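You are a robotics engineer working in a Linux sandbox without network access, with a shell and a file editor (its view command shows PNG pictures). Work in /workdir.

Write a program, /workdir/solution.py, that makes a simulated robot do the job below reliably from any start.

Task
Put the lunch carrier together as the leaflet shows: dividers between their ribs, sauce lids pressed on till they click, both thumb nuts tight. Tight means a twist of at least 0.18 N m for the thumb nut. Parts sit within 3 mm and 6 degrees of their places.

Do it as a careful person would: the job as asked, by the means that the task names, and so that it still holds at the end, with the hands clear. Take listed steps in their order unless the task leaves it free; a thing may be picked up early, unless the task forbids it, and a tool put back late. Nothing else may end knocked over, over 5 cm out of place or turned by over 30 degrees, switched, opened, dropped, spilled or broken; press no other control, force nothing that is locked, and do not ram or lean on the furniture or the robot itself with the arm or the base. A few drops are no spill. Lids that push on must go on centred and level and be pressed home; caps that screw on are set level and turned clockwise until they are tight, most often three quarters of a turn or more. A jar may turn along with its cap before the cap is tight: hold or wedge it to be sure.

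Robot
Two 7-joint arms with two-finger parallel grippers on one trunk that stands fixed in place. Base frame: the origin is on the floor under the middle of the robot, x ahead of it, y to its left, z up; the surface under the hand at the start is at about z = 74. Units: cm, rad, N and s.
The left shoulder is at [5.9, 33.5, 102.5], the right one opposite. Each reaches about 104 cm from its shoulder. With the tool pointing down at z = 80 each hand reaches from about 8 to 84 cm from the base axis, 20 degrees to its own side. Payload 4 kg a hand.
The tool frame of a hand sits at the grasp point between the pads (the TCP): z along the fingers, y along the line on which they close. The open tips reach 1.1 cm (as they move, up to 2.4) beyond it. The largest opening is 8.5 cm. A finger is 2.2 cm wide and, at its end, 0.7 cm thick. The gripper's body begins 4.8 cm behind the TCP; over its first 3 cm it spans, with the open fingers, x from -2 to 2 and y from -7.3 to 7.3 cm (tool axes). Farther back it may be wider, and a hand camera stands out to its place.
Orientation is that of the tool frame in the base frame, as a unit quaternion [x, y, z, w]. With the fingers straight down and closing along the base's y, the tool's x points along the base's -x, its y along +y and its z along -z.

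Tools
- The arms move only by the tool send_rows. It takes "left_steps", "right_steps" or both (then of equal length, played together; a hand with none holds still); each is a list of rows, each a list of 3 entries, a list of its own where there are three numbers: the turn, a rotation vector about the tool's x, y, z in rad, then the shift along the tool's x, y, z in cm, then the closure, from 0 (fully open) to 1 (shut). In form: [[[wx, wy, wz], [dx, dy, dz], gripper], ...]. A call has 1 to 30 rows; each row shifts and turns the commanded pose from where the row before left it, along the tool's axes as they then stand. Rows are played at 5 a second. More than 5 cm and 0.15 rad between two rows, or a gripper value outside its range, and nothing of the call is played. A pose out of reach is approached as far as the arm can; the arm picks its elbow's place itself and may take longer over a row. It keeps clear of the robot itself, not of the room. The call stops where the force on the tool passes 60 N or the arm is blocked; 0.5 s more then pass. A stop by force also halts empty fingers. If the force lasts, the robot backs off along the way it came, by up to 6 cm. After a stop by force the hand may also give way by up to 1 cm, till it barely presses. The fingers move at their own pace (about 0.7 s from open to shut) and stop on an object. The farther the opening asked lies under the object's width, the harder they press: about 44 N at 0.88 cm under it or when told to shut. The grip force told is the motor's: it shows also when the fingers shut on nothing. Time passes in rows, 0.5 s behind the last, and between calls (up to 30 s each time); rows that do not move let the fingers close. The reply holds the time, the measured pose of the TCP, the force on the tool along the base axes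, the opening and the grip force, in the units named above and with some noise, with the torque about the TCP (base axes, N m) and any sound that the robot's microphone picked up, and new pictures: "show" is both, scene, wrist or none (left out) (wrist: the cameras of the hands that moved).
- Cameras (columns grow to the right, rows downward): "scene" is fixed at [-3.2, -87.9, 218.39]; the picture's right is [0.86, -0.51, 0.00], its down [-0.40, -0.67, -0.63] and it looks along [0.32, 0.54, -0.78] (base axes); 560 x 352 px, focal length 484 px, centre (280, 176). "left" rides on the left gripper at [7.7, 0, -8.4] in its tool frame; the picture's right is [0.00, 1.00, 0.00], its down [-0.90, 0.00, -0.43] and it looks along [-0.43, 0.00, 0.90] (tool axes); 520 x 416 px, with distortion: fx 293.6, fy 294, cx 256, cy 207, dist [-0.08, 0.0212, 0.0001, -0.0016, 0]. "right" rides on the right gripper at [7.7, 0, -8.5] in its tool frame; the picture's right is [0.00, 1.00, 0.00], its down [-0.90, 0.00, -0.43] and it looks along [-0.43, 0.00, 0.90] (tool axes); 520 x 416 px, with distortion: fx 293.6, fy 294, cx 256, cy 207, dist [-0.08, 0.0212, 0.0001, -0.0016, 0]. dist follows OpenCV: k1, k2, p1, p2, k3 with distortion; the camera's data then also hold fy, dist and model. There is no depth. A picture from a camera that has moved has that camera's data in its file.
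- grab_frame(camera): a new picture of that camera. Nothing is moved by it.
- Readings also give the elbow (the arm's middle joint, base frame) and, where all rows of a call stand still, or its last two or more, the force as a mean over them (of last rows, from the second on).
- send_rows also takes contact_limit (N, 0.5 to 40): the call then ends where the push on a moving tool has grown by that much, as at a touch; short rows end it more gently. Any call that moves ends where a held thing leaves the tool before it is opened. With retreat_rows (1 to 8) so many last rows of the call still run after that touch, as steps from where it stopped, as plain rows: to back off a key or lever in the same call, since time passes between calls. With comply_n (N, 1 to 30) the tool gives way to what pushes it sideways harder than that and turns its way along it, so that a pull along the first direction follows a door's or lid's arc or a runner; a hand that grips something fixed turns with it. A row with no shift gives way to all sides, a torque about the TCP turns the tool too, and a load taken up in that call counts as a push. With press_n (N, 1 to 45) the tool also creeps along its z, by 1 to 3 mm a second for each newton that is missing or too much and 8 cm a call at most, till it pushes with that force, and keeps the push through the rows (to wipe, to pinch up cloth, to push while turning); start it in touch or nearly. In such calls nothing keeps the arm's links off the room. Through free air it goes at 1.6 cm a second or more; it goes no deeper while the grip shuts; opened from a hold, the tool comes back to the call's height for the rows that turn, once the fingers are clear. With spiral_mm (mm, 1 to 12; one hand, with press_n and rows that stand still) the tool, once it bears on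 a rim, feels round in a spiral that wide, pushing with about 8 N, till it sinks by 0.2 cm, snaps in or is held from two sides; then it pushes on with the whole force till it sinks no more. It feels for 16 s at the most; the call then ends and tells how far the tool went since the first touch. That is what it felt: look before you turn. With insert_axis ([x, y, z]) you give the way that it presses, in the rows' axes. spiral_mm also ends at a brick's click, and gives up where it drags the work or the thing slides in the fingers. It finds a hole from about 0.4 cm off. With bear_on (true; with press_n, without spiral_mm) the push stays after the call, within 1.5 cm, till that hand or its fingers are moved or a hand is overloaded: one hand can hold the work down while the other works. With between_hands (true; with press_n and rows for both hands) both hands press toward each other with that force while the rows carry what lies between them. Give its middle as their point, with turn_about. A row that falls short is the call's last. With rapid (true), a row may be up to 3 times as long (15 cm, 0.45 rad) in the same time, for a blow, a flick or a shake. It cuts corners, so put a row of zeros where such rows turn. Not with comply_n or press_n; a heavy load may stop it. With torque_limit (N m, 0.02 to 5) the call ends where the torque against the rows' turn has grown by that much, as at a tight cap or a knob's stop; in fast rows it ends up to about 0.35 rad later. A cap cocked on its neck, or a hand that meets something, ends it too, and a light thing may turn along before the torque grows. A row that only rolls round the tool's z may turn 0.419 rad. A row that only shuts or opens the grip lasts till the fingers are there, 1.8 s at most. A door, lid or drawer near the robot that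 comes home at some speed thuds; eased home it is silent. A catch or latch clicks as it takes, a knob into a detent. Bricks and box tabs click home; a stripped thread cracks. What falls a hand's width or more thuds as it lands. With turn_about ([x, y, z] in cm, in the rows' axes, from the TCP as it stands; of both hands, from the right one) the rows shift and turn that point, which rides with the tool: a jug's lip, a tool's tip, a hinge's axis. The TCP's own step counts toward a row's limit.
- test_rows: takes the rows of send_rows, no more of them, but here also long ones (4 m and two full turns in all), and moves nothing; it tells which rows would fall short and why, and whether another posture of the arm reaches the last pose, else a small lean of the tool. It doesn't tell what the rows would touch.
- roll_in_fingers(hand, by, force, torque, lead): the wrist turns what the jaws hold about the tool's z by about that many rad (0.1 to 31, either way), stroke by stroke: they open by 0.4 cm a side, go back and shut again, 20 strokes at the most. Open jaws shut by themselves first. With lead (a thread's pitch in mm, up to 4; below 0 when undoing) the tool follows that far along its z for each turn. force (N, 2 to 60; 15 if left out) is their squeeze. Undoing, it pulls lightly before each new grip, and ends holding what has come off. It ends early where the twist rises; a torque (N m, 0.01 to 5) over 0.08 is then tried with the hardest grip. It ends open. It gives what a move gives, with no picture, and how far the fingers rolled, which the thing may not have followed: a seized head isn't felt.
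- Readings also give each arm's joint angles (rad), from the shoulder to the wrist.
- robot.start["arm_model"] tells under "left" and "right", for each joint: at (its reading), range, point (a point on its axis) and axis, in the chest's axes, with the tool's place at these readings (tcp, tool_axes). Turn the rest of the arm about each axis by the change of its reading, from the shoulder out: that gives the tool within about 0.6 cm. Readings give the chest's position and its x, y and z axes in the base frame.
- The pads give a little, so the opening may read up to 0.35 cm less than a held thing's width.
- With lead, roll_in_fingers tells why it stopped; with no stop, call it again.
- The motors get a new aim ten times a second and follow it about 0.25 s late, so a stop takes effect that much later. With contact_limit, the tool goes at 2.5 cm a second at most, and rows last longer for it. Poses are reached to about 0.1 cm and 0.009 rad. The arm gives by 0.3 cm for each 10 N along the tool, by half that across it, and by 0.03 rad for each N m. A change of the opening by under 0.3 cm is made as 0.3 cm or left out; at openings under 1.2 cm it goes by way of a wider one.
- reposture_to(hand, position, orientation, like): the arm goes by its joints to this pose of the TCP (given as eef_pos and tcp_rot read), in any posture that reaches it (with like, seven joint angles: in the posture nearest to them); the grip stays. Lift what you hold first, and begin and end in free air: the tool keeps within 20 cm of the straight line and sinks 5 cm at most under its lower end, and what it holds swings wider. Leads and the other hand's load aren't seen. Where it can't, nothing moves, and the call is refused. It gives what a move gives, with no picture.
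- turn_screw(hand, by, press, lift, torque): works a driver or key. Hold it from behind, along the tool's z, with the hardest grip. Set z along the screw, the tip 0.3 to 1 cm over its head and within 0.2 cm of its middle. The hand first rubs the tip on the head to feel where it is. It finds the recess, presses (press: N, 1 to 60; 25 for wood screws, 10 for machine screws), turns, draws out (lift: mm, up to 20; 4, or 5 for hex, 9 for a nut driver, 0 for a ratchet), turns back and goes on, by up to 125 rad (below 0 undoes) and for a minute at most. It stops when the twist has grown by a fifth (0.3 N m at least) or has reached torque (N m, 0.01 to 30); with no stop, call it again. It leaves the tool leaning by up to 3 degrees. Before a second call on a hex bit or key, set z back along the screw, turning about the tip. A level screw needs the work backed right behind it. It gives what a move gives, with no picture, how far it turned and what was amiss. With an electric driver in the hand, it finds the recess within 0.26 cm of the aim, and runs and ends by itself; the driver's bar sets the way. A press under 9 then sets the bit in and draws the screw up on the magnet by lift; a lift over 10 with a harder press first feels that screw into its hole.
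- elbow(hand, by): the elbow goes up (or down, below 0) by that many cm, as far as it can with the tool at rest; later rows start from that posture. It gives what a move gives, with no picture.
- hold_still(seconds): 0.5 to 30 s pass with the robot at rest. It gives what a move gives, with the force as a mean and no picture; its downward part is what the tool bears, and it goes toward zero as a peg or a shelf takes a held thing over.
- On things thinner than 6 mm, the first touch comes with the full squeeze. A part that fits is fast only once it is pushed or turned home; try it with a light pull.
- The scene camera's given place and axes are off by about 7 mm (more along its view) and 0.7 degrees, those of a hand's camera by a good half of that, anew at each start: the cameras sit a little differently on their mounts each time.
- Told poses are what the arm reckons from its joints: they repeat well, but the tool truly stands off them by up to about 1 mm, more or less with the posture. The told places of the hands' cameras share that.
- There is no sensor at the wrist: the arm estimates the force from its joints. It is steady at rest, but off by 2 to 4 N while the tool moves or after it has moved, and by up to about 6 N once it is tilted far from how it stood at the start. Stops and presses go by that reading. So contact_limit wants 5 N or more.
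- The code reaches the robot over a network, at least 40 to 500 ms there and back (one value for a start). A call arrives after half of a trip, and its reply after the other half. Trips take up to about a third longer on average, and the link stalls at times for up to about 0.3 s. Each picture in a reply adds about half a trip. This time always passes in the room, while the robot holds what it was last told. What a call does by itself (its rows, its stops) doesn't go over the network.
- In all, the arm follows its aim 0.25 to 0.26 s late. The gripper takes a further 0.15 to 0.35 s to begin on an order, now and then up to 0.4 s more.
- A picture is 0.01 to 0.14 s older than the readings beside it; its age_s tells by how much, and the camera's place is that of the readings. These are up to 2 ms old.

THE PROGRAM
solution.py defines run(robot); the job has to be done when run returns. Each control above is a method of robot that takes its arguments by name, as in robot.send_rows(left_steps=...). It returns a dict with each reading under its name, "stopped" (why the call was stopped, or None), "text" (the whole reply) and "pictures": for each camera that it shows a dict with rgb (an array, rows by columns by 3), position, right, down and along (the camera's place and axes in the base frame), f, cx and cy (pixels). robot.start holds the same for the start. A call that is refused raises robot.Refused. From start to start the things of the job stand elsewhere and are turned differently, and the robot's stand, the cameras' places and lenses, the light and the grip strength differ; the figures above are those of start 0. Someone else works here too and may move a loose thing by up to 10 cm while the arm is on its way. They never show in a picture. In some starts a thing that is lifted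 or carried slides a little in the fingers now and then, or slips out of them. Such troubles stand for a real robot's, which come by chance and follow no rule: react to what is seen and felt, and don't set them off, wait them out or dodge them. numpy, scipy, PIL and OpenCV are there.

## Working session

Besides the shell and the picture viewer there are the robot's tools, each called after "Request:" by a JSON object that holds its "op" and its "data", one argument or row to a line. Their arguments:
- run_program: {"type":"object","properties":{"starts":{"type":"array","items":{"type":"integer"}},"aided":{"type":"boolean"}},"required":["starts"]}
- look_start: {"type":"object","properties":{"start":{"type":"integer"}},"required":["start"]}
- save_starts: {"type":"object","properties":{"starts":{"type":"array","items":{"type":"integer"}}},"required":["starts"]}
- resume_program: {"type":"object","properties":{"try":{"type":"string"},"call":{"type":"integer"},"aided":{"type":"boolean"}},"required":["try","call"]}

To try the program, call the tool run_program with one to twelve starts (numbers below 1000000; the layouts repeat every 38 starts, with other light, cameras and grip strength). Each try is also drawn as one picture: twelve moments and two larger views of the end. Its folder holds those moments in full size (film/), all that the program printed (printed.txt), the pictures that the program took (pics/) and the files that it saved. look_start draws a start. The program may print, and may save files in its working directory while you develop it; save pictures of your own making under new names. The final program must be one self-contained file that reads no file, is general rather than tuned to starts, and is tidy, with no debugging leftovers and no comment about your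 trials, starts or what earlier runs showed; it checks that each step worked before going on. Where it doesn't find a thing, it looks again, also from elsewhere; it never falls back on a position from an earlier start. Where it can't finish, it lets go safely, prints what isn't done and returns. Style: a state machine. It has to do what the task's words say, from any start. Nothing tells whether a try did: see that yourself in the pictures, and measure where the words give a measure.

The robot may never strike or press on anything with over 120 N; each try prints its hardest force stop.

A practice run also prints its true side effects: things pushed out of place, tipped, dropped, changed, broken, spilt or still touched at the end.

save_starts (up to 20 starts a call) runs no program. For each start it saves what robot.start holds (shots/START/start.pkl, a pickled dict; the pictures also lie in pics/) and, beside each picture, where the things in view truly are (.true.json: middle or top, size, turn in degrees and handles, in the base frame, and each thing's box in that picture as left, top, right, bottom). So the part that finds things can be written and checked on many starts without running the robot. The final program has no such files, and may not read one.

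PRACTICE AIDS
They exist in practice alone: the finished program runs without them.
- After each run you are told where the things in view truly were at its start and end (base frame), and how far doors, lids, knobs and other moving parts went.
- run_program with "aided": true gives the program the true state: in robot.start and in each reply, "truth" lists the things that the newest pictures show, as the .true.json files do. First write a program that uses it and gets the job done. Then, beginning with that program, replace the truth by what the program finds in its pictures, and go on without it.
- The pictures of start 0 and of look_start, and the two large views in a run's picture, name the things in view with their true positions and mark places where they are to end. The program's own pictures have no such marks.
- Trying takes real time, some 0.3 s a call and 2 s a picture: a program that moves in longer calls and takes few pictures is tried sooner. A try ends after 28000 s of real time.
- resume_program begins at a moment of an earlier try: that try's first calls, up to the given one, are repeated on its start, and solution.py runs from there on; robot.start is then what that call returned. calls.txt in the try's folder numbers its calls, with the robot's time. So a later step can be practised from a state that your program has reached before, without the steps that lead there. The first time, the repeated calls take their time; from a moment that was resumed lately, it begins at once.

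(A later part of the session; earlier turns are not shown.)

```bash
cd /workdir; ls; wc -l src/*
```

```text
__pycache__
build.py
d0.pkl
dbg.py
dev.py
e1.py
ed.py
exp
fing.py
fits.py
geo.pkl
geo.py
gfit.py
harness.py
lg.sh
lib.py
montage.py
old_g_job.py.txt
pics
rect.py
runs
shots
show.py
solution.py
src
src_024
start0
surv.py
t.py
t1.py
t10.py
t11.py
t2.py
t20.py
t21.py
t3.py
t4.py
t5.py
t6.py
t7.py
t8.py
t9.py
tab.py
tr.py
tr2.py
tr3.py
v
ver.py
   80 src/a_base.py
  231 src/b_shapes.py
  166 src/c_edges.py
  163 src/d_fit.py
  301 src/e_find.py
  262 src/f_arm.py
  207 src/g_plan.py
  591 src/h_job.py
 2001 total
```

```bash
cd /workdir; cat src/h_job.py
```

```text
# ---------------------------------------------------------------- the job

LEAFLET = [("pot", "blue"), ("divider", None), ("lid", None), ("pot", "white"), ("divider", None), ("lid", None),
           ("pot", "red"), ("cup", "yellow"), ("cup", "orange"), ("cap", "yellow"), ("cap", "orange"),
           ("lid", None), ("bar", None), ("nut", None), ("nut", None)]
TIER, LID_SINK, CAP_SINK, BAR_PLATE = 5.78, 1.34, 0.52, 0.37
SITE_YAW = -45 * DEG
PITCH, FREE_THREAD, SLACK = 0.125, 0.73, 0.06
FIRM, TIGHT, CAGE = 0.2, 0.3, 3.1
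PATIENCE = 8


class Job:
    """The state machine.  Each state is a method that returns the next state, or None at the end."""

    def __init__(self, robot):
        self.robot, self.scene = robot, Scene()
        self.arms = [Arm(robot, name) for name in HANDS]
        self.done, self.task, self.site = [], None, None
        self.setbacks, self.rounds, self.tight = 0, 0, False

    def run(self, state):
        while state:
            log("STATE", state.__name__, self.task and self.task.part, max(arm.reply["time_s"] for arm in self.arms))  #dbg
            checkpoint(self, state.__name__)  #dbg
            try:
                state = state()
            except (Setback, self.robot.Refused) as setback:
                self.setbacks += 1
                print(f"Setback with the {self.task.part if self.task else 'carrier'}: {setback}")
                log("SETBACK", setback)  #dbg
                state = None if state == self.give_up else self.recover if self.setbacks < PATIENCE else self.give_up

    # ------------------------------------------------------------ helpers

    @property
    def frame(self):
        return self.scene.of("frame")[0]

    def latest(self, kind, colour=None):
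        return [part for part in self.done if part.kind == kind and colour in (None, part.colour)][-1]

    def seats(self, kind, colour):
        """The seats of the next part, as the leaflet shows it."""
        count = sum(part.kind == kind for part in self.done)
        if kind == "pot":
            z = FRAME_FLOOR + count * TIER
            return [Seat(self.frame, level(z=z), ROD_TOP - z - EAR_TOP + 0.2)]
        pot, top = self.latest("pot"), FRAME_FLOOR + 3 * TIER
        if kind == "divider":
            leaning = [level(z=RIB_TOP - 0.2) @ pose(matrix=rot(X * roll * DEG)) @ level(z=-1.4) for roll in (-4.5, 4.5)]
            return [Seat(pot, level(z=POT_FLOOR), RIB_TOP - POT_FLOOR), *(Seat(pot, T, 1.6, 3.0, True) for T in leaning)]
        if kind == "lid":
            return [Seat(pot, level(z=POT_TOP - LID_SINK), 1.4)]
        if kind == "cup":
            return [Seat(pot, level(RING_X * (2 * count - 1), 0, POT_FLOOR), 0.5)]
        if kind == "cap":
            return [Seat(self.latest("cup", colour), level(z=CUP_TOP - CAP_SINK), 0.6)]
        if kind == "bar":
            return [Seat(self.frame, level(z=top), ROD_TOP - top + 0.1)]
        z = top + BAR_PLATE + SLACK
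        return [Seat(self.frame, level(ROD_X * (2 * count - 1), 0, z), ROD_TOP - z, swing=SWING)]

    def spare_seats(self, part, arm):
        """Flat places clear of the other things and near the arm, the best first."""
        others = [other for other in self.scene.parts if other is not part]
        balls = np.vstack([apply(other.T, other.shape.balls[::4])[:, :2] for other in others])
        spots, size = [], part.shape.box[1, 0]
        for T, flat in self.scene.flat_spots(part.shape, [0] if part.kind in ROUND else np.arange(4) * 45 * DEG):
            foot = apply(T, part.shape.balls[::6])[:, None, :2]
            room = min(np.linalg.norm(foot - balls, axis=2).min(), np.linalg.norm(T[:2, 3] - balls, axis=1).min(),
                       apart(T, self.site) - 9 - size)
            if room > 1.5 and all(apart(T, other.T) > other.shape.box[1, 1] for other in others):
                reach = np.linalg.norm(T[:2, 3] - arm.shoulder[:2])
                spots.append((0.3 * max(reach, 58) + 0.05 * apart(T, part.T) - min(room, 5) - min(flat - size, 2), T))
        spots.sort(key=lambda spot: spot[0])
        chosen = []
        for _, T in spots:
            if len(chosen) < 12 and all(apart(T, other.goal) > 4 for other in chosen):
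                chosen.append(Seat(None, T, BOARD + 0.6))
        return chosen

    def choose_site(self):
        """A flat place for the carrier that both arms reach well, with little in the way."""
        def cost(spot):
            T, flat = spot
            reach = max(np.linalg.norm(T[:2, 3] - arm.shoulder[:2]) for arm in self.arms)
            return max(reach, 62) - 0.5 * min(flat, 11) + sum(1.5 + (p.kind != "cup") * 8 for p in self.in_the_way(T))
        spots = list(self.scene.flat_spots(self.frame.shape, [SITE_YAW]))
        return min(spots, key=cost)[0] if spots else self.frame.T

    def in_the_way(self, site):
        return [part for part in self.scene.parts if part is not self.frame and apart(part.T, site) < 16
                and box_distance(apply(inv(site), apply(part.T, part.shape.balls)), *self.frame.shape.box).min() < 0.8]

    def travel(self, arm, target, floor=TABLE + 7.5):
        """Takes the empty hand to the target, with the other arm out of the way."""
        for other in self.arms:
            if other is not arm and not other.is_at(other.parking):
                other.move(*way(other, self.scene.obstacles(), other.tool, other.parking, None, TABLE + 7.5))
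        arm.move(*way(arm, self.scene.obstacles(), arm.tool, target, None, floor))

    def look_holding(self, task):
        """A picture with the part in the hand, from which its place between the fingers is renewed."""
        arm, part = task.arm, task.part
        view = arm.look()
        if not arm.holding:
            raise Setback("it is not in the fingers")
        part.T = view.tool @ task.held
        others = self.scene.near(part.T, part)
        if part.kind == "divider":
            held = find_held_divider(view, task.gripped, others)
        else:
            held = find_held(view, part.kind, task.gripped, others)
        if held is None:
            raise Setback("it has moved in the fingers")
        log("  held", part, (held - task.held)[:3, 3], rotvec(held @ inv(task.held)) / DEG, arm.gap)  #dbg
        if np.abs(apply(held, part.shape.box) - apply(task.gripped, part.shape.box)).max() > 0.25:
            task.gripped = held
        part.T, task.held = view.tool @ held, held
        view.load = [(part.shape, part.T)]
        return view

    def fit_base(self, base, views, reach, *without):
        """Renews the pose of a built part, and with it that of the whole carrier.  True if it is seen."""
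        # A cup, and the rods' tips over the bar, are too small to be found without the part round them.
        for guide in [part for part in self.done if (base.kind, part.kind) in (("cup", "pot"), ("frame", "bar"))][-1:]:
            if not self.fit_base(guide, views, reach, *without):
                return False
            reach = min(reach, 0.4)
        before = base.T
        fit = self.scene.refit(base, views, reach, (1, 0.15, 0.006, 0.1), *without)
        if fit.support() <= SEEN or any(map(fit.lacks, RODS)):
            log("  rods", [fit.support(rod) for rod in RODS])  #dbg
            base.T = before
            return False
        if base.kind != "cup":
            self.scene.carry_along(before, base.T, base)
        return True

    def look_round(self, arm, centre, radius, height, task=None):
        """Pictures of a place from several sides."""
        views = []
        for turn in (60, 150, 240):
            yaw = arm.azimuth(tool_pose(centre, 0)) + arm.side * turn * DEG
            tool = arm.drawn_in(tool_pose((*(centre - radius * heading(yaw))[:2], height), yaw))
            obstacles = self.scene.obstacles(*([task.part] if task else []))
            if arm.reaches(tool) and obstacles.clearance(tool, FULL_GAP, task and task.load) > 1.2:
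                if task:
                    arm.move(*way(arm, obstacles, arm.tool, tool, task.load, TABLE + 7.5))
                else:
                    self.travel(arm, tool)
                views.append(self.look_holding(task) if task else arm.look())
        return views

    def back_out(self, arm, height):
        arm.move(arm.drawn_in(raised(arm.tool, height)), pace=2)

    def sits(self, part, seat):
        """True if a part of the carrier is at the seat, as far as the pictures can tell."""
        error = inv(seat.goal) @ part.T
        offset = apply(error, part.shape.box.mean(0)) - part.shape.box.mean(0)
        offset[0] *= part.kind != "divider"  # the ribs hide its ends, and the pot's wall leaves it no room that way
        turned = 0 if part.kind in ROUND else abs(wrap(yaw_of(error), math.pi))
        log("  rel", offset, "tilt", tilt_of(error) / DEG, "yaw", turned / DEG)  #dbg
        if seat.base is None:
            return part is self.frame and np.linalg.norm(offset) < 1.5 and turned < 10 * DEG and tilt_of(error) < 1.5 * DEG
        return np.linalg.norm(offset) < 0.4 and max(tilt_of(error), turned) < 6 * DEG

    def accept(self, part, seat):
        if part.kind in ROUND:
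            part.T = level(*part.T[:3, 3], yaw_of(seat.goal))
        part.built, self.setbacks = True, 0
        if seat.base:
            self.done.append(part)

    def is_seated(self, part, views):
        """True if the pictures show the sought part at or close to its seat.  If it sits well, it is accepted."""
        for seat in self.task.seats[:1]:
            if apart(part.T, seat.goal) < 8:
                fit = polish(views, part.shape, seat.goal, self.scene.near(seat.goal, part))
                log("  at seat?", desc(fit.T), fit.support())  #dbg
                if fit.support() > (SEEN if part.kind == "nut" else FOUND):
                    part.T, part.lost = fit.T, False
                    if self.sits(part, seat):
                        self.accept(part, seat)
        return not part.lost

    def roles(self):
        """The hand and the nut that hold the carrier in this round, and the hand and the nut that turn."""
        pairs = list(zip(self.arms, sorted(self.scene.of("nut"), key=lambda nut: -nut.T[1, 3])))
        return pairs[::-1] if self.rounds % 2 else pairs

    def free_hands(self):
        """Opens the hands that are at the nuts and lifts them off, the upright one first."""
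        for arm in sorted(self.arms, key=lambda arm: arm.tool[2, 2]):
            if apart(arm.tool, self.frame.T) < 10 and arm.tool[2, 3] < TABLE + ROD_TOP + 5:
                arm.grip(GRIPS["nut"].opening)
                self.back_out(arm, 6)

    # ------------------------------------------------------------ states

    def survey(self):
        """Looks over the table, tunes the cameras and finds all parts."""
        scene, views = self.scene, {arm: [] for arm in self.arms}
        for arm in self.arms:
            arm.grip(FULL_GAP)
            arm.move(arm.drawn_in(raised(arm.tool, max(0.0, 106 - arm.tool[2, 3]))))
            arm.unwind(arm.parking)
        for forward, outward in ((0, 0), (-8, 10), (5, -8)):
            for arm in self.arms:
                for x, y, yaw, lean in ((60, 35, 35, -3), (62, 29, 105, 3), (61, 31, 200, 12), (64, 24, 280, 3), (60, 9, 300, 0)):
                    tool = arm.drawn_in(tool_pose((x + forward, 10 + (y + outward) * arm.side, 101), arm.side * yaw * DEG, lean * DEG))
                    if arm.reaches(tool):
                        arm.move(tool)
                        views[arm].append(arm.look())
                arm.move(arm.parking)
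            fingers = {arm: finger_view(views[arm]) for arm in self.arms}
            for arm in self.arms:
                calibrate_on_fingers(fingers[arm])
            for kinds, least in ((("frame", "pot", "lid"), 0.25), (STOCK, FOUND)):
                scene.take_stock(sum(views.values(), []), kinds, least)
                for arm in self.arms:
                    calibrate_on_parts(fingers[arm], views[arm], [(part.shape, part.T) for part in scene.parts])
                    log("mount", arm.camera.mount[:3, 3] - MOUNT[:3, 3], rotvec(arm.camera.mount @ inv(MOUNT)) / DEG)  #dbg
            if not scene.missing():
                scene.settle_stock()
                self.site = self.choose_site()
                log("site", desc(self.site), [f"{p} {desc(p.T)}" for p in scene.parts])  #dbg
                return self.choose
        print("Not found:", ", ".join(scene.missing()))
        return self.give_up

    def choose(self):
        """Decides which part is to be moved next, by which arm and how."""
        scene, frame, self.task = self.scene, self.frame, None
        if len(self.done) == len(LEAFLET):
            return self.finish if self.tight else self.steady
        if frame.built:
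            kind, colour = LEAFLET[len(self.done)]
            parts = [part for part in scene.of(kind) if part.colour == colour and not part.built]
            parts, seats = [part for part in parts if part.fallen] or parts, self.seats(kind, colour)
        elif self.in_the_way(self.site):
            parts, seats = self.in_the_way(self.site)[:1], []
        else:
            parts, seats = [frame], [Seat(None, self.site, BOARD + 0.6)]
        tasks = [Task(scene, self.arms, part, seats) for part in parts if seats]
        if not any(task.arm for task in tasks):
            tasks = [self.relay(part, seats) for part in parts]
        self.task = task = min(filter(None, tasks), key=lambda task: task.cost, default=Task(scene, [], parts[0], seats))
        if task.arm is None:
            raise Setback("there is no way to take it to its place")
        log("== ", task.part, task.arm.name, task.cost, desc(task.grasp @ pose(matrix=DOWN)), "to", desc(task.seats[0].goal))  #dbg
        return self.fetch

    def relay(self, part, seats):
        """A task that puts the part on a free place, from which it can be taken on to the seats."""
        for arm in sorted(self.arms, key=lambda arm: np.linalg.norm(self.site[:2, 3] - arm.shoulder[:2])):
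            for spare in self.spare_seats(part, arm):
                task, lying = Task(self.scene, self.arms, part, [spare]), part.T
                part.T = spare.goal
                onward = task.arm and (not seats or Task(self.scene, [arm], part, seats).arm)
                part.T = lying
                if onward:
                    return task
        return None

    def fetch(self):
        """Goes to the part and makes sure of where it lies."""
        arm, part = self.task.arm, self.task.part
        planned, tool = part.T, part.T @ self.task.grasp
        arm.asked = FULL_GAP
        over = arm.drawn_in(raised(tool, 6 if part.kind == "frame" else 8))
        self.travel(arm, vantage(self.scene, arm, part, raised(over, 2)))
        views = [arm.look()]
        self.scene.review(views, part)
        if self.scene.refit(part, views, 1.0, (1, 0.3, 0.03, 0.1)).support() > SEEN:
            self.travel(arm, over)
            views.append(arm.look())
            fit = self.scene.refit(part, views, 0.6, (1, 0.3, 0.05, 0.1))
< truncated lines 283-286 >
...rt.T @ inv(planned))) < 7 * DEG
                return self.grasp if same else self.choose
        part.lost = True
        if self.scene.locate(part, views[-1:], 12, False):
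            return self.choose
        raise Setback("it is not where it was")

    def grasp(self):
        """Takes hold of the part and lifts it clear."""
        task = self.task
        arm, part, tool = task.arm, task.part, task.part.T @ task.grasp
        before = part.T @ level(z=min(3.5, part.shape.box[1, 2] + 0.8)) @ task.grasp
        if part.kind == "frame":
            before = raised(tool, 4.6)
        arm.asked = task.grip.opening
        arm.move(before, pace=2.5)
        arm.settle(before, 0.1)
        view, others = arm.look(), self.scene.near(part.T, part)
        fit = Fit([view], part.shape, part.T, (0.15, 0.1, 0.02, 0.02), others)
        log("  last look", (fit.T - part.T)[:3, 3], fit.support(), len(fit.trust))  #dbg
        if len(fit.trust) > 20 and fit.support() < 0.25:
            raise Setback("it has been moved")
        if not arm.feel(tool, 8, 0.8) and np.linalg.norm((arm.tool - tool)[:3, 3]) > 0.35:
            raise Setback("the fingers met something")
        arm.grip(task.grip.squeeze)
        log("  at grasp", (arm.tool - tool)[:3, 3], "gap", arm.gap, arm.reply[arm.name + "_grasp_force"])  #dbg
        if not arm.holding or abs(arm.gap - task.grip.width) > 0.5:
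            raise Setback("the fingers did not close on it")
        task.held = inv(arm.tool) @ part.T
        task.held[1, 3] = inv(task.grasp)[1, 3]
        task.gripped, arm.heard = task.held, ""
        self.back_out(arm, 2.3 if part.kind == "frame" else 3.5)
        self.look_holding(task)
        return self.carry

    def carry(self):
        """Brings the held part right over its seat."""
        task, scene = self.task, self.scene
        arm, part = task.arm, task.part
        end = best_end(arm, scene.obstacles(part), part.kind, task.seats, inv(task.held), task.grip.release, arm.tool, -0.1)
        if end is None:
            task.misses = PATIENCE
            raise Setback("it cannot be seated as it is held")
        _, task.seat, task.turn = end
        base, entry = task.seat.base, task.seat.entry
        if base is None:
            floor = TABLE + (2.2 if part.kind == "frame" else 4)
            arm.move(*way(arm, scene.obstacles(part), arm.tool, task.tool_at(entry + 0.8), task.load, floor), pace=3)
            self.look_holding(task)
            return self.lower
        target = vantage(scene, arm, base, task.tool_at(entry + 0.8), task)
        arm.move(*low_way(scene, arm, part, target, task.load))
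        views = [self.look_holding(task)]
        if not self.fit_base(base, views, 0.8, part):
            views += self.look_round(arm, self.frame.T[:3, 3], 5, target[2, 3] + 3, task)
            if not (scene.locate_carrier(views, part) and self.fit_base(base, views, 0.8, part)):
                raise Setback("the carrier is not to be seen")
            return self.carry
        arm.move(*way(arm, scene.obstacles(part), arm.tool, task.tool_at(entry + 0.8), task.load, TABLE), pace=2.5)
        views.append(self.look_holding(task))
        if not self.fit_base(base, views, 0.3, part):
            raise Setback("the carrier has moved")
        return self.lower

    def lower(self):
        """Feels the held part down onto its seat."""
        task = self.task
        arm, seat = task.arm, task.seat
        if seat.base is None:
            arm.feel(task.tool_at(-0.8), 6)
            log("  set down", task.height(), arm.force)  #dbg
            return self.release
        if arm.settle(task.tool_at(seat.entry + 0.3)):
            log("  settled", (arm.tool - task.tool_at(0))[:3, 3], rotvec(arm.tool @ inv(task.tool_at(0))) / DEG, arm.force)  #dbg
            if seat.swing:
                return self.screw
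            if arm.feel(task.tool_at(max(seat.entry - 1.0, 0.3)), 6, 0.4):
                arm.feel(task.tool_at(0 if seat.loose else -0.3), 7, 0.6)
        log("  seated", (arm.tool - task.tool_at(0))[:3, 3], arm.force)  #dbg
        if task.height() > (0.7 if task.part.kind == "cap" else 0.28):
            raise Setback("it does not go in")
        return self.release

    def screw(self):
        """Sets the nut on its rod and runs it down to just above the bar, which one nut alone would tip."""
        task = self.task
        arm = task.arm
        for shift in (np.zeros(3), *ring(0.15, 0.0, 6)):
            if shift.any():
                arm.settle(moved(task.tool_at(task.height() + 0.4), shift))
            arm.feel(moved(task.tool_at(0.1), shift), 5, 0.3)
            log("  on rod", task.height(), arm.force)  #dbg
            if task.height() < task.seat.entry - 0.35:
                break
        if not 0.2 < task.height() < task.seat.entry - 0.35:
            raise Setback("it does not go on")
        strokes = round(FREE_THREAD / PITCH * math.pi / SWING)
        rows = arm.roll(SWING, 0.25)
        for stroke in range(strokes, 0, -1):
            rows += arm.regrip(task.grip.release, -2 * SWING, PITCH * SWING / math.pi) + arm.roll(SWING * min(stroke, 2), 0.25)
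        if not arm.send(rows):
            raise Setback("it jams")
        log("  run down", strokes, task.height(), arm.force)  #dbg
        return self.release

    def steady(self):
        """Looks where the nuts are, from over the one that is to be turned."""
        scene, bar, (arm, nut) = self.scene, self.latest("bar"), self.roles()[1]
        over, views = raised(over_nut(arm, scene.obstacles(nut), nut), 6), []
        arm.asked = FULL_GAP
        for tool in (vantage(scene, arm, bar, over), over):
            self.travel(arm, tool)
            views.append(arm.look())
        if not self.fit_base(bar, views, 1.2):
            scene.locate_carrier(views)
            raise Setback("the carrier has moved")
        for nut in scene.of("nut"):
            x = math.copysign(ROD_X, apply(inv(bar.T), nut.T[:3, 3])[0])
            nut.T[:2, 3] = apply(bar.T, x * X)[:2]
        return self.take_hold

    def take_hold(self):
        """Brings one hand to hold the carrier by a nut, and then the other hand to the other nut.

        A nut that is tight already is only fenced in by the fingers, as a squeeze could turn it back.
        """
        scene, grip = self.scene, GRIPS["nut"]
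        (helper, held), (arm, nut) = self.roles()
        turning = over_nut(arm, scene.obstacles(nut), nut)
        sweep = [moved(turning, UP * z, UP * share * SWING) for z in (0, 3, 6) for share in (-1, -0.5, 0, 0.5, 1)]
        other_hand = Obstacles([], scene.back).with_hand([arm.tool, *sweep], grip.release)
        hold = brace(helper, scene.obstacles(held), other_hand, held)
        for hand, still, tool in ((helper, arm, hold), (arm, helper, turning)):
            hand.grip(grip.opening)
            obstacles = scene.obstacles().with_hand([still.tool], still.gap)
            hand.move(*way(hand, obstacles, hand.tool, raised(tool, 2.2), None, TABLE + 7.5), pace=3)
            if not hand.feel(tool, 8) and np.linalg.norm((hand.tool - tool)[:3, 3]) > 0.35:
                raise Setback("the fingers met something")
            if hand is helper:
                helper.grip(0.0 if self.rounds < 2 else CAGE)
                log("  holds", hand.name, hand.gap, hand.force)  #dbg
                if not grip.width - 0.35 < helper.gap < CAGE + 0.2:
                    raise Setback("the fingers did not close on the nut")
        return self.tighten

    def tighten(self):
        """Turns the nut stroke by stroke till it resists, and then on in small steps till the twist is enough.

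        The nuts take turns till one of them is found to have stayed tight.
        """
        (arm, _), grip = self.roles()[1], GRIPS["nut"]
        wound, run, resists, twists = 0.0, 0.0, False, []
        for _ in range(16):
            arm.asked = grip.release
            arm.send(arm.rest() + arm.roll(-SWING - wound - 0.1, 0.33) + arm.roll(0.1, 0.1) + arm.rest(2))
            start, idle = arm.tool, arm.torque[2]
            arm.grip(0.0)
            if abs(arm.gap - grip.width) > 0.35:
                raise Setback("the fingers did not close on the nut")
            for step in (0.08, 0.06, 0.06, 0.06, 0.06, 0.08, 0.1, 0.1) * resists:
                arm.send(arm.roll(step, step) + arm.rest(2))
                twists.append(arm.torque[2] - idle)
                log("  twist", twists[-1], arm.heard)  #dbg
                # Weak fingers slip over the knurl first, so several firm twists count as well.
                if twists[-1] > TIGHT or sum(twist > FIRM for twist in twists) >= 5:
                    self.rounds, self.setbacks = self.rounds + 1, 0
                    self.tight = self.rounds >= (3 if run < 70 * DEG else 5)
                    return self.finish if self.tight else self.take_hold
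            stroke = not resists
            resists = stroke and not arm.send(arm.roll(2 * SWING, 0.1), torque_limit=TIGHT + 0.05)
            wound = rotvec(inv(start) @ arm.tool)[2] - SWING
            run += stroke * (wound + SWING)
            log("  stroke", (wound + SWING) / DEG, idle, arm.torque, arm.force, arm.gap, arm.heard, resists)  #dbg
        raise Setback("the nut does not come tight")

    def release(self):
        """Lets go and draws the fingers off."""
        task = self.task
        arm, part = task.arm, task.part
        part.T = arm.tool @ task.held
        arm.grip(task.grip.release)
        arm.move(arm.drawn_in(part.T @ level(z=5.5) @ inv(task.held)), pace=2)
        task.held = None
        if task.seat.loose or task.seat.swing:
            part.T = task.seats[0].goal
        return self.press if part.kind == "cap" and task.seat.base else self.check

    def press(self):
        """Presses a part home with the shut fingers."""
        arm, part = self.task.arm, self.task.part
        top = apply(self.task.seats[0].goal, UP * (part.shape.box[1, 2] + tip_reach(0)))
        tool = tool_pose(top, arm.attitude(arm.tool)[1])
        if not arm.reaches(raised(tool, 3)):
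            tool = pose(top, arm.tool[:3, :3])
        arm.asked = 0.0
        arm.move(raised(tool, 3.5), pace=2)
        arm.settle(raised(tool, 1.2), 0.08)
        arm.feel(raised(tool, -0.5), 6)
        log("  touch", (arm.tool - tool)[:3, 3], arm.force)  #dbg
        for force in (14, 22, 32):
            arm.send(arm.rest(6), press_n=force)
            log("  press", force, (arm.tool - tool)[:3, 3], arm.force, arm.heard)  #dbg
            if "snap" in arm.heard:
                break
        self.back_out(arm, 5)
        part.T = self.task.seats[0].goal
        return self.check

    def check(self):
        """Looks whether the part sits where it belongs."""
        task, scene = self.task, self.scene
        arm, part, seat = task.arm, task.part, task.seats[0]
        if scene.obstacles().clearance(arm.tool, FULL_GAP) > 0.3:
            arm.grip(FULL_GAP)
        views = [arm.look()]
        part.built = seat.base is not None
        target = vantage(scene, arm, part, arm.tool)
        self.travel(arm, target)
        arm.grip(FULL_GAP)
        views.append(arm.look())
        part.built = False
        fit = scene.refit(part, views, 0.6, (0.5, 0.5, 0.05, 0.1))
        if fit.support() < (SEEN if part.kind == "nut" else CLEAR):
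            raise Setback("it is not where it was put")
        base = self.latest("bar") if part.kind == "nut" and seat.base else seat.base
        if seat.base is self.frame and not (self.fit_base(base, views, 0.5) or scene.locate_carrier(views)):
            raise Setback("the carrier is not to be seen")
        if self.sits(part, seat):
            self.accept(part, seat)
        elif seat.base:
            raise Setback("it does not sit in its place")
        return self.choose

    def recover(self):
        """After a setback: tries again with the part still held, or else frees the hand and looks for it."""
        task = self.task
        if self.site is None:
            return self.survey
        if task is None:
            self.free_hands()
            return self.choose
        arm, part = task.arm, task.part
        if arm is None:
            return self.search
        arm.send(arm.rest(3))
        if task.held is not None and arm.holding:
            task.misses += 1
            lift = task.seat.entry + 1.5 - task.height() if task.seat and task.seat.base else 1.5
            self.back_out(arm, min(max(lift, 1.5), 16) if apart(part.T, self.frame.T) < 9 else 1.5)
            if task.misses > 3 and task.seats[0].base:
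                task.seats, task.seat, task.misses = self.spare_seats(part, arm)[:4], None, 0
            return self.carry
        if task.held is not None:
            part.T, part.fallen, task.held = arm.tool @ task.held, True, None
        elif arm.asked < task.grip.release:
            arm.grip(task.grip.opening)
        self.back_out(arm, 5)
        return self.search

    def search(self):
        """Looks all round where the part last was, and then farther afield."""
        scene, part = self.scene, self.task.part
        last, part.lost = part.T, True
        for shift in ((0, 0), (0, 15), (0, -15), (12, 0), (-12, 0)):
            part.T = moved(last, (*shift, 0))
            arm = min(self.arms, key=lambda arm: np.linalg.norm(part.T[:2, 3] - arm.shoulder[:2]))
            arm.asked = FULL_GAP
            views = self.look_round(arm, part.T[:3, 3], 3, TABLE + 24)
            if not views:
                continue
            if self.frame.built and apart(part.T, self.frame.T) < 12 and not self.fit_base(self.frame, views, 0.8):
                scene.locate_carrier(views)
            if self.is_seated(part, views) or scene.locate(part, views, 14, True):
                scene.review(views, part)
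                return self.choose
        part.T = last
        print(f"The {part} is not to be found.")
        return self.give_up

    def park(self):
        for arm in self.arms:
            obstacles = self.scene.obstacles()
            arm.move(*way(arm, obstacles, arm.tool, arm.parking, None, TABLE + 7.5))

    def finish(self):
        self.free_hands()
        self.park()
        print("The lunch carrier is put together.")

    def give_up(self):
        """Sets down what is held, clears the hands and tells what is left."""
        left = [f"{colour} {kind}" if colour else kind for kind, colour in LEAFLET[len(self.done):]]
        print("Not done:", ", ".join(left + ["tightening the nuts"] * (not self.tight)) or "clearing the hands")
        task = self.task
        if task and task.held is not None and task.arm.holding:
            task.arm.feel(raised(task.arm.tool, -25))
            task.arm.grip(task.grip.release)
            self.back_out(task.arm, 6)
        elif not left:
            self.free_hands()
        self.park()


def run(robot):
    job = Job(robot)
    job.run(job.survey)
```

```bash
cd /workdir; cat src/a_base.py src/g_plan.py; sed -n 280,290p src/h_job.py
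```

```text
"""Assembles the three-tier lunch carrier with two arms and their hand cameras.

Lengths are in cm, angles in rad and forces in N.  A pose is a 4 x 4 matrix.  A part's own frame
has its origin in the middle of its underside, z up and x along its length.
"""
import itertools
import math

import cv2
import numpy as np
from scipy.spatial.transform import Rotation

DEG = math.pi / 180
UP = np.array([0.0, 0.0, 1.0])
HANDS = ("left", "right")


# ---------------------------------------------------------------- poses

def unit(v):
    v = np.asarray(v, float)
    return v / np.maximum(np.linalg.norm(v, axis=-1, keepdims=True), 1e-9)


def rot(vector):
    return Rotation.from_rotvec(np.asarray(vector, float)).as_matrix()


def rotvec(matrix):
    return Rotation.from_matrix(matrix[:3, :3]).as_rotvec()


def pose(position=(0, 0, 0), matrix=None):
    T = np.eye(4)
    T[:3, 3] = position
    if matrix is not None:
        T[:3, :3] = matrix
    return T


def level(x=0.0, y=0.0, z=0.0, yaw=0.0):
    return pose((x, y, z), rot(UP * yaw))


def inv(T):
    return pose(-T[:3, :3].T @ T[:3, 3], T[:3, :3].T)


def apply(T, points):
    return np.asarray(points, float) @ T[:3, :3].T + T[:3, 3]


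def moved(T, shift=(0, 0, 0), turn=(0, 0, 0)):
    """T shifted, and turned about its own origin, along the axes of its parent frame."""
    return pose(T[:3, 3] + shift, rot(turn) @ T[:3, :3])


def raised(T, height):
    return moved(T, UP * height)


def yaw_of(T):
    return math.atan2(T[1, 0], T[0, 0])


def tilt_of(T):
    return math.acos(min(1.0, T[2, 2]))


def wrap(angle, period=2 * math.pi):
    return (angle + period / 2) % period - period / 2


def apart(A, B):
    """Distance between two poses, seen from above."""
    return float(np.linalg.norm(A[:2, 3] - B[:2, 3]))


def heading(angle):
    return np.array([math.cos(angle), math.sin(angle), 0.0])


# ---------------------------------------------------------------- grips, seats and ways

class Grip:
    """How a kind of part is held: its width there, the openings before and after, and the
    places (x, y, z, yaw) of the finger tips on it, the preferred ones first."""

    def __init__(self, width, opening, release, places, squeeze=0.0, over_floor=False):
        self.width, self.opening, self.release, self.places = width, opening, release, places
        self.squeeze, self.over_floor = squeeze, over_floor

    def grasps(self):
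        """Poses of the tool in the part's frame, each with a cost."""
        for lean in (0, -5, 5, -10, 10, -15, 15, -22, 22):
            lift = 1.1 * abs(math.sin(lean * DEG)) * self.over_floor
            for k, (x, y, z, yaw) in enumerate(self.places):
                tool = tool_pose((x, y, z + lift), yaw * DEG, lean * DEG) @ level(z=-tip_reach(self.width))
                yield tool, abs(lean) / 4 + 0.3 * k


def on_wall(angle, yaw):
    return (*(5.15 * heading((90 + angle) * DEG))[:2], 3.3, angle + yaw)


GRIPS = dict(
    frame=Grip(0.76, 3.0, 2.8, [(ROD_X, 0, 15.8, 90), (ROD_X, 0, 15.8, -90)]),
    pot=Grip(0.4, 2.6, 1.4, [on_wall(angle, yaw) for angle in (0, 20, -20) for yaw in (0, 180)]),
    divider=Grip(0.29, 1.8, 1.3, [(-1.5, 0, z, 0) for z in (1.4, 1.8, 2.2)]),
    lid=Grip(1.97, 3.8, 2.9, [(0, 0, 0.5, 0)], over_floor=True),
    cup=Grip(0.7, 1.9, 1.4, [(0, 1.63, 0.8, 0), (0, 1.63, 0.8, 180)], over_floor=True),
    cap=Grip(4.15, 5.8, 4.7, [(0.3, 0, 0.3, 0), (-0.3, 0, 0.3, 0)], squeeze=3.6, over_floor=True),
    bar=Grip(1.52, 3.6, 2.6, [(0, 0, 2.8, 0)]),
    nut=Grip(2.45, 4.4, 3.4, [(0, 0, 0.4, 0)], over_floor=True))

SWING = 50 * DEG


def turns(kind):
    """The turns about its own axis that leave a part of this kind as it is."""
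    return [level(yaw=angle * DEG) for angle in range(0, 360, 15 if kind in ROUND else 180)]


class Seat:
    """Where a part is to be let go: on a base part, or on the table if there is none.

    The part first meets its base `entry` cm higher up.  At a loose seat it is left to drop the rest.
    A part that is screwed on is turned by `swing` to either side.
    """

    def __init__(self, base, offset, entry, cost=0.0, loose=False, swing=0.0):
        self.base, self.offset, self.entry, self.cost, self.loose, self.swing = base, offset, entry, cost, loose, swing

    @property
    def goal(self):
        if self.base is None:
            return self.offset
        height = self.offset[2, 3] + self.entry
        return level(*apply(self.base.T, UP * height) - UP * height, yaw_of(self.base.T)) @ self.offset


def best_end(arm, obstacles, kind, seats, grasp, gap, start, least=0.1):
    """Cost, seat and turn for the best way to have the part at one of the seats with this grasp."""
    best = None
    for seat, turn in itertools.product(seats, turns(kind)):
        T = seat.goal @ turn
        rise = max(seat.entry + 2, TABLE + ROD_TOP + 1.5 - T[2, 3] if seat.base else 0)
        cost = seat.cost + 0.3 * arm.effort(start, T @ grasp, 100, 1.0)
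        tools = [T @ level(yaw=angle) @ grasp for angle in {-seat.swing, 0.0, seat.swing}]
        if (best and cost > best[0]) or not all(map(arm.reaches, [*tools, T @ level(z=rise) @ grasp])):
            continue
        tools += [T @ level(z=h) @ grasp for h in (0.7, 1.5, 3, 5, 7.5, 10, 13)]
        room = min(obstacles.clearance(tool, gap) for tool in tools)
        cost += 0.5 / min(max(room, 0.1), 2.0) + 30 * max(0.1 - room, 0)
        if room > least and (best is None or cost < best[0]):
            best = cost, seat, turn
    return best


class Task:
    """Taking one part to one of its seats, with the arm and the grasp that suit best."""

    def __init__(self, scene, arms, part, seats):
        self.part, self.seats, self.grip = part, seats, GRIPS[part.kind]
        self.cost, self.arm, self.grasp = math.inf, None, None
        self.gripped, self.held, self.seat, self.turn, self.misses = None, None, None, None, 0
        obstacles, lying = scene.obstacles(part), [Seat(None, part.T, 2.0)]
        for (grasp, cost), arm in itertools.product(self.grip.grasps(), arms):
            cost += 0.05 * np.linalg.norm(part.T[:2, 3] - arm.shoulder[:2])
            if cost > self.cost or (part.kind == "nut" and seats[0].base and grasp[2, 2] > -0.999):
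                continue
            pick = best_end(arm, obstacles, part.kind, lying, grasp, self.grip.opening, arm.parking)
            drop = pick and best_end(arm, obstacles, part.kind, seats, grasp, self.grip.release,
                                     part.T @ pick[2] @ grasp)
            if drop and cost + pick[0] + drop[0] < self.cost:
                self.cost, self.arm, self.grasp = cost + pick[0] + drop[0], arm, pick[2] @ grasp

    @property
    def load(self):
        return self.part.shape, self.held

    def tool_at(self, height):
        """The tool's pose when the held part is this high over its seat."""
        return self.seat.goal @ self.turn @ level(z=height) @ inv(self.held)

    def height(self):
        """How high the held part is over its seat."""
        return (inv(self.seat.goal) @ self.arm.tool @ self.held)[2, 3]


def over_nut(arm, obstacles, nut):
    """The upright pose from which the arm can turn a nut on its rod to both sides."""
    grasp, seat = next(GRIPS["nut"].grasps())[0], Seat(None, nut.T, 4, swing=SWING)
    end = best_end(arm, obstacles, "nut", [seat], grasp, GRIPS["nut"].release, arm.tool)
    if end is None:
        raise Setback("the nut cannot be reached")
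    return nut.T @ end[2] @ grasp


def brace(arm, obstacles, other_hand, nut):
    """The leaning pose in which the arm can hold a nut with the most room round the hand."""
    best = None
    for yaw, lean in itertools.product(range(0, 360, 15), (-35, -25, 25, 35)):
        tool = tool_pose(nut.T[:3, 3] + UP, yaw * DEG, lean * DEG) @ level(z=1.1 - tip_reach(GRIPS["nut"].width))
        if arm.reaches(tool, 0.5) and arm.reaches(raised(tool, 5)):
            room = min(min(5 * obstacles.clearance(T, 4.0), other_hand.clearance(T, 4.0))
                       for T in (tool, raised(tool, 2.5), raised(tool, 5)))
            merit = min(room, 3.0) - 0.1 * arm.effort(arm.tool, tool, 100, 1.0)
            if room > 0.2 and (best is None or merit > best[0]):
                best = merit, tool
    if best is None:
        raise Setback("the other hand cannot hold the carrier")
    log("  brace", best[0], desc(best[1] @ pose(matrix=DOWN)))  #dbg
    return best[1]


def hang(tool, load):
    """How far the finger tips or the load reach below the TCP."""
    if load is None:
        return 2.5
    return max(2.5, tool[2, 3] - apply(tool @ load[1], load[0].balls)[:, 2].min())


def flight(arm, obstacles, start, target, load, floor):
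    """The two ends of the lowest clear level way from over the start to over the target."""
    lowest = max(start[2, 3], target[2, 3], floor + max(hang(start, load), hang(target, load)))
    for height in np.arange(lowest, lowest + 40):
        A, B = (arm.drawn_in(raised(T, height - T[2, 3])) for T in (start, target))
        way = arm.between(A, B, np.linspace(0, 1, math.ceil(arm.effort(A, B, 1.5, 0.15)) + 2))
        if all(obstacles.clearance(T, max(arm.gap, arm.asked), load) > 1.2 for T in way):
            return A, B
    raise Setback("there is no clear way")


def plumb(arm, T, over):
    """A stop between T and a pose over it that keeps the way upright as long as the arm reaches."""
    heights = [h for h in np.arange(over[2, 3] - T[2, 3], 0, -0.5) if arm.reaches(raised(T, h))]
    return [raised(T, heights[0])] if heights and apart(T, over) > 0.2 else []


def way(arm, obstacles, start, target, load, floor):
    """The stops on the way to the target: up, across and down."""
    A, B = flight(arm, obstacles, start, target, load, floor)
    stops = [start, *plumb(arm, start, A), A, B, *plumb(arm, target, B)]
    return [T for before, T in zip(stops, stops[1:])
            if min(arm.effort(before, T, 0.3, 0.02), arm.effort(T, target, 0.3, 0.02)) > 1] + [target]


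def low_way(scene, arm, part, target, load):
    """The stops for carrying a part to the carrier: low and round other things, and up only beside it."""
    obstacles, carrier, best = scene.obstacles(part), scene.of("frame")[0].T, None
    floor, radius = TABLE + 4, 9.5 + part.shape.box[1, 0]
    if apart(part.T, carrier) > radius:
        for angle in np.arange(-105, 106, 21) * DEG:
            foot = level(*(carrier[:3, 3] + radius * heading(angle))[:2], floor)
            foot = moved(target, foot[:3, 3] - (target @ load[1])[:3, 3])
            if arm.reaches(foot) and arm.reaches(raised(foot, target[2, 3] - foot[2, 3])):
                end = flight(arm, obstacles, arm.tool, foot, load, floor)[1]
                cost = end[2, 3] + 0.2 * apart(arm.tool, foot)
                if best is None or cost < best[0]:
                    best = cost, end
    if best is None or best[1][2, 3] > target[2, 3] - 3:
        return way(arm, obstacles, arm.tool, target, load, floor)
    return way(arm, obstacles, arm.tool, best[1], load, floor) + way(arm, obstacles, best[1], target, load, floor)


def vantage(scene, arm, part, over, task=None):
    """A pose near the given one from which the camera learns the most about a part."""
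    carried = [task.part] if task else []
    obstacles, others = scene.obstacles(*carried), scene.near(part.T, part, *carried)
    gap = max(arm.gap, arm.asked)

    def knowledge(tool):
        spot = Viewpoint(arm.camera, tool, gap, [(task.part.shape, tool @ task.held)] if task else [])
        J = Trace(spot, part.shape, part.T, others).motion(part.T[:3, 3] + UP * part.shape.box[1, 2])
        return J.T @ J

    known, best = knowledge(over) + np.diag([1, 1, 100, 1e4, 1e4, 10]), None
    clear = max(0.0, TABLE + ROD_TOP + 1.5 + hang(over, task and task.load) - over[2, 3]) * part.built
    for x, y, z in itertools.product((-6, -3, 0, 3, 6), (-8, -4, 0, 4, 8), (0.5, 3.5)):
        tool = arm.drawn_in(raised(over, clear + z) @ level(x, y))
        if arm.reaches(tool) and obstacles.clearance(tool, gap, task and task.load) > 1.2:
            doubt = np.diag(np.linalg.inv(known + knowledge(tool)))
            cost = (doubt @ (1, 1, 0.3, 0, 0, 40 * (part.kind not in ROUND))) * (1 + math.hypot(x, y) / 30)
            if best is None or cost < best[0]:
                best = cost, tool
    return best[1] if best else arm.drawn_in(raised(over, clear + 3))
            self.travel(arm, over)
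            views.append(arm.look())
            fit = self.scene.refit(part, views, 0.6, (1, 0.3, 0.05, 0.1))
            if fit.support() > FOUND and Fit(views[1:], part.shape, part.T, (0.1, 0.1, 0.01, 0.01)).support() > SEEN:
                if tilt_of(part.T) < 3.5 * DEG:
                    part.T = level(*part.T[:3, 3], yaw_of(part.T))
                same = apart(part.T, planned) < 1 and np.linalg.norm(rotvec(part.T @ inv(planned))) < 7 * DEG
                return self.grasp if same else self.choose
        part.lost = True
        if self.scene.locate(part, views[-1:], 12, False):
            return self.choose
```

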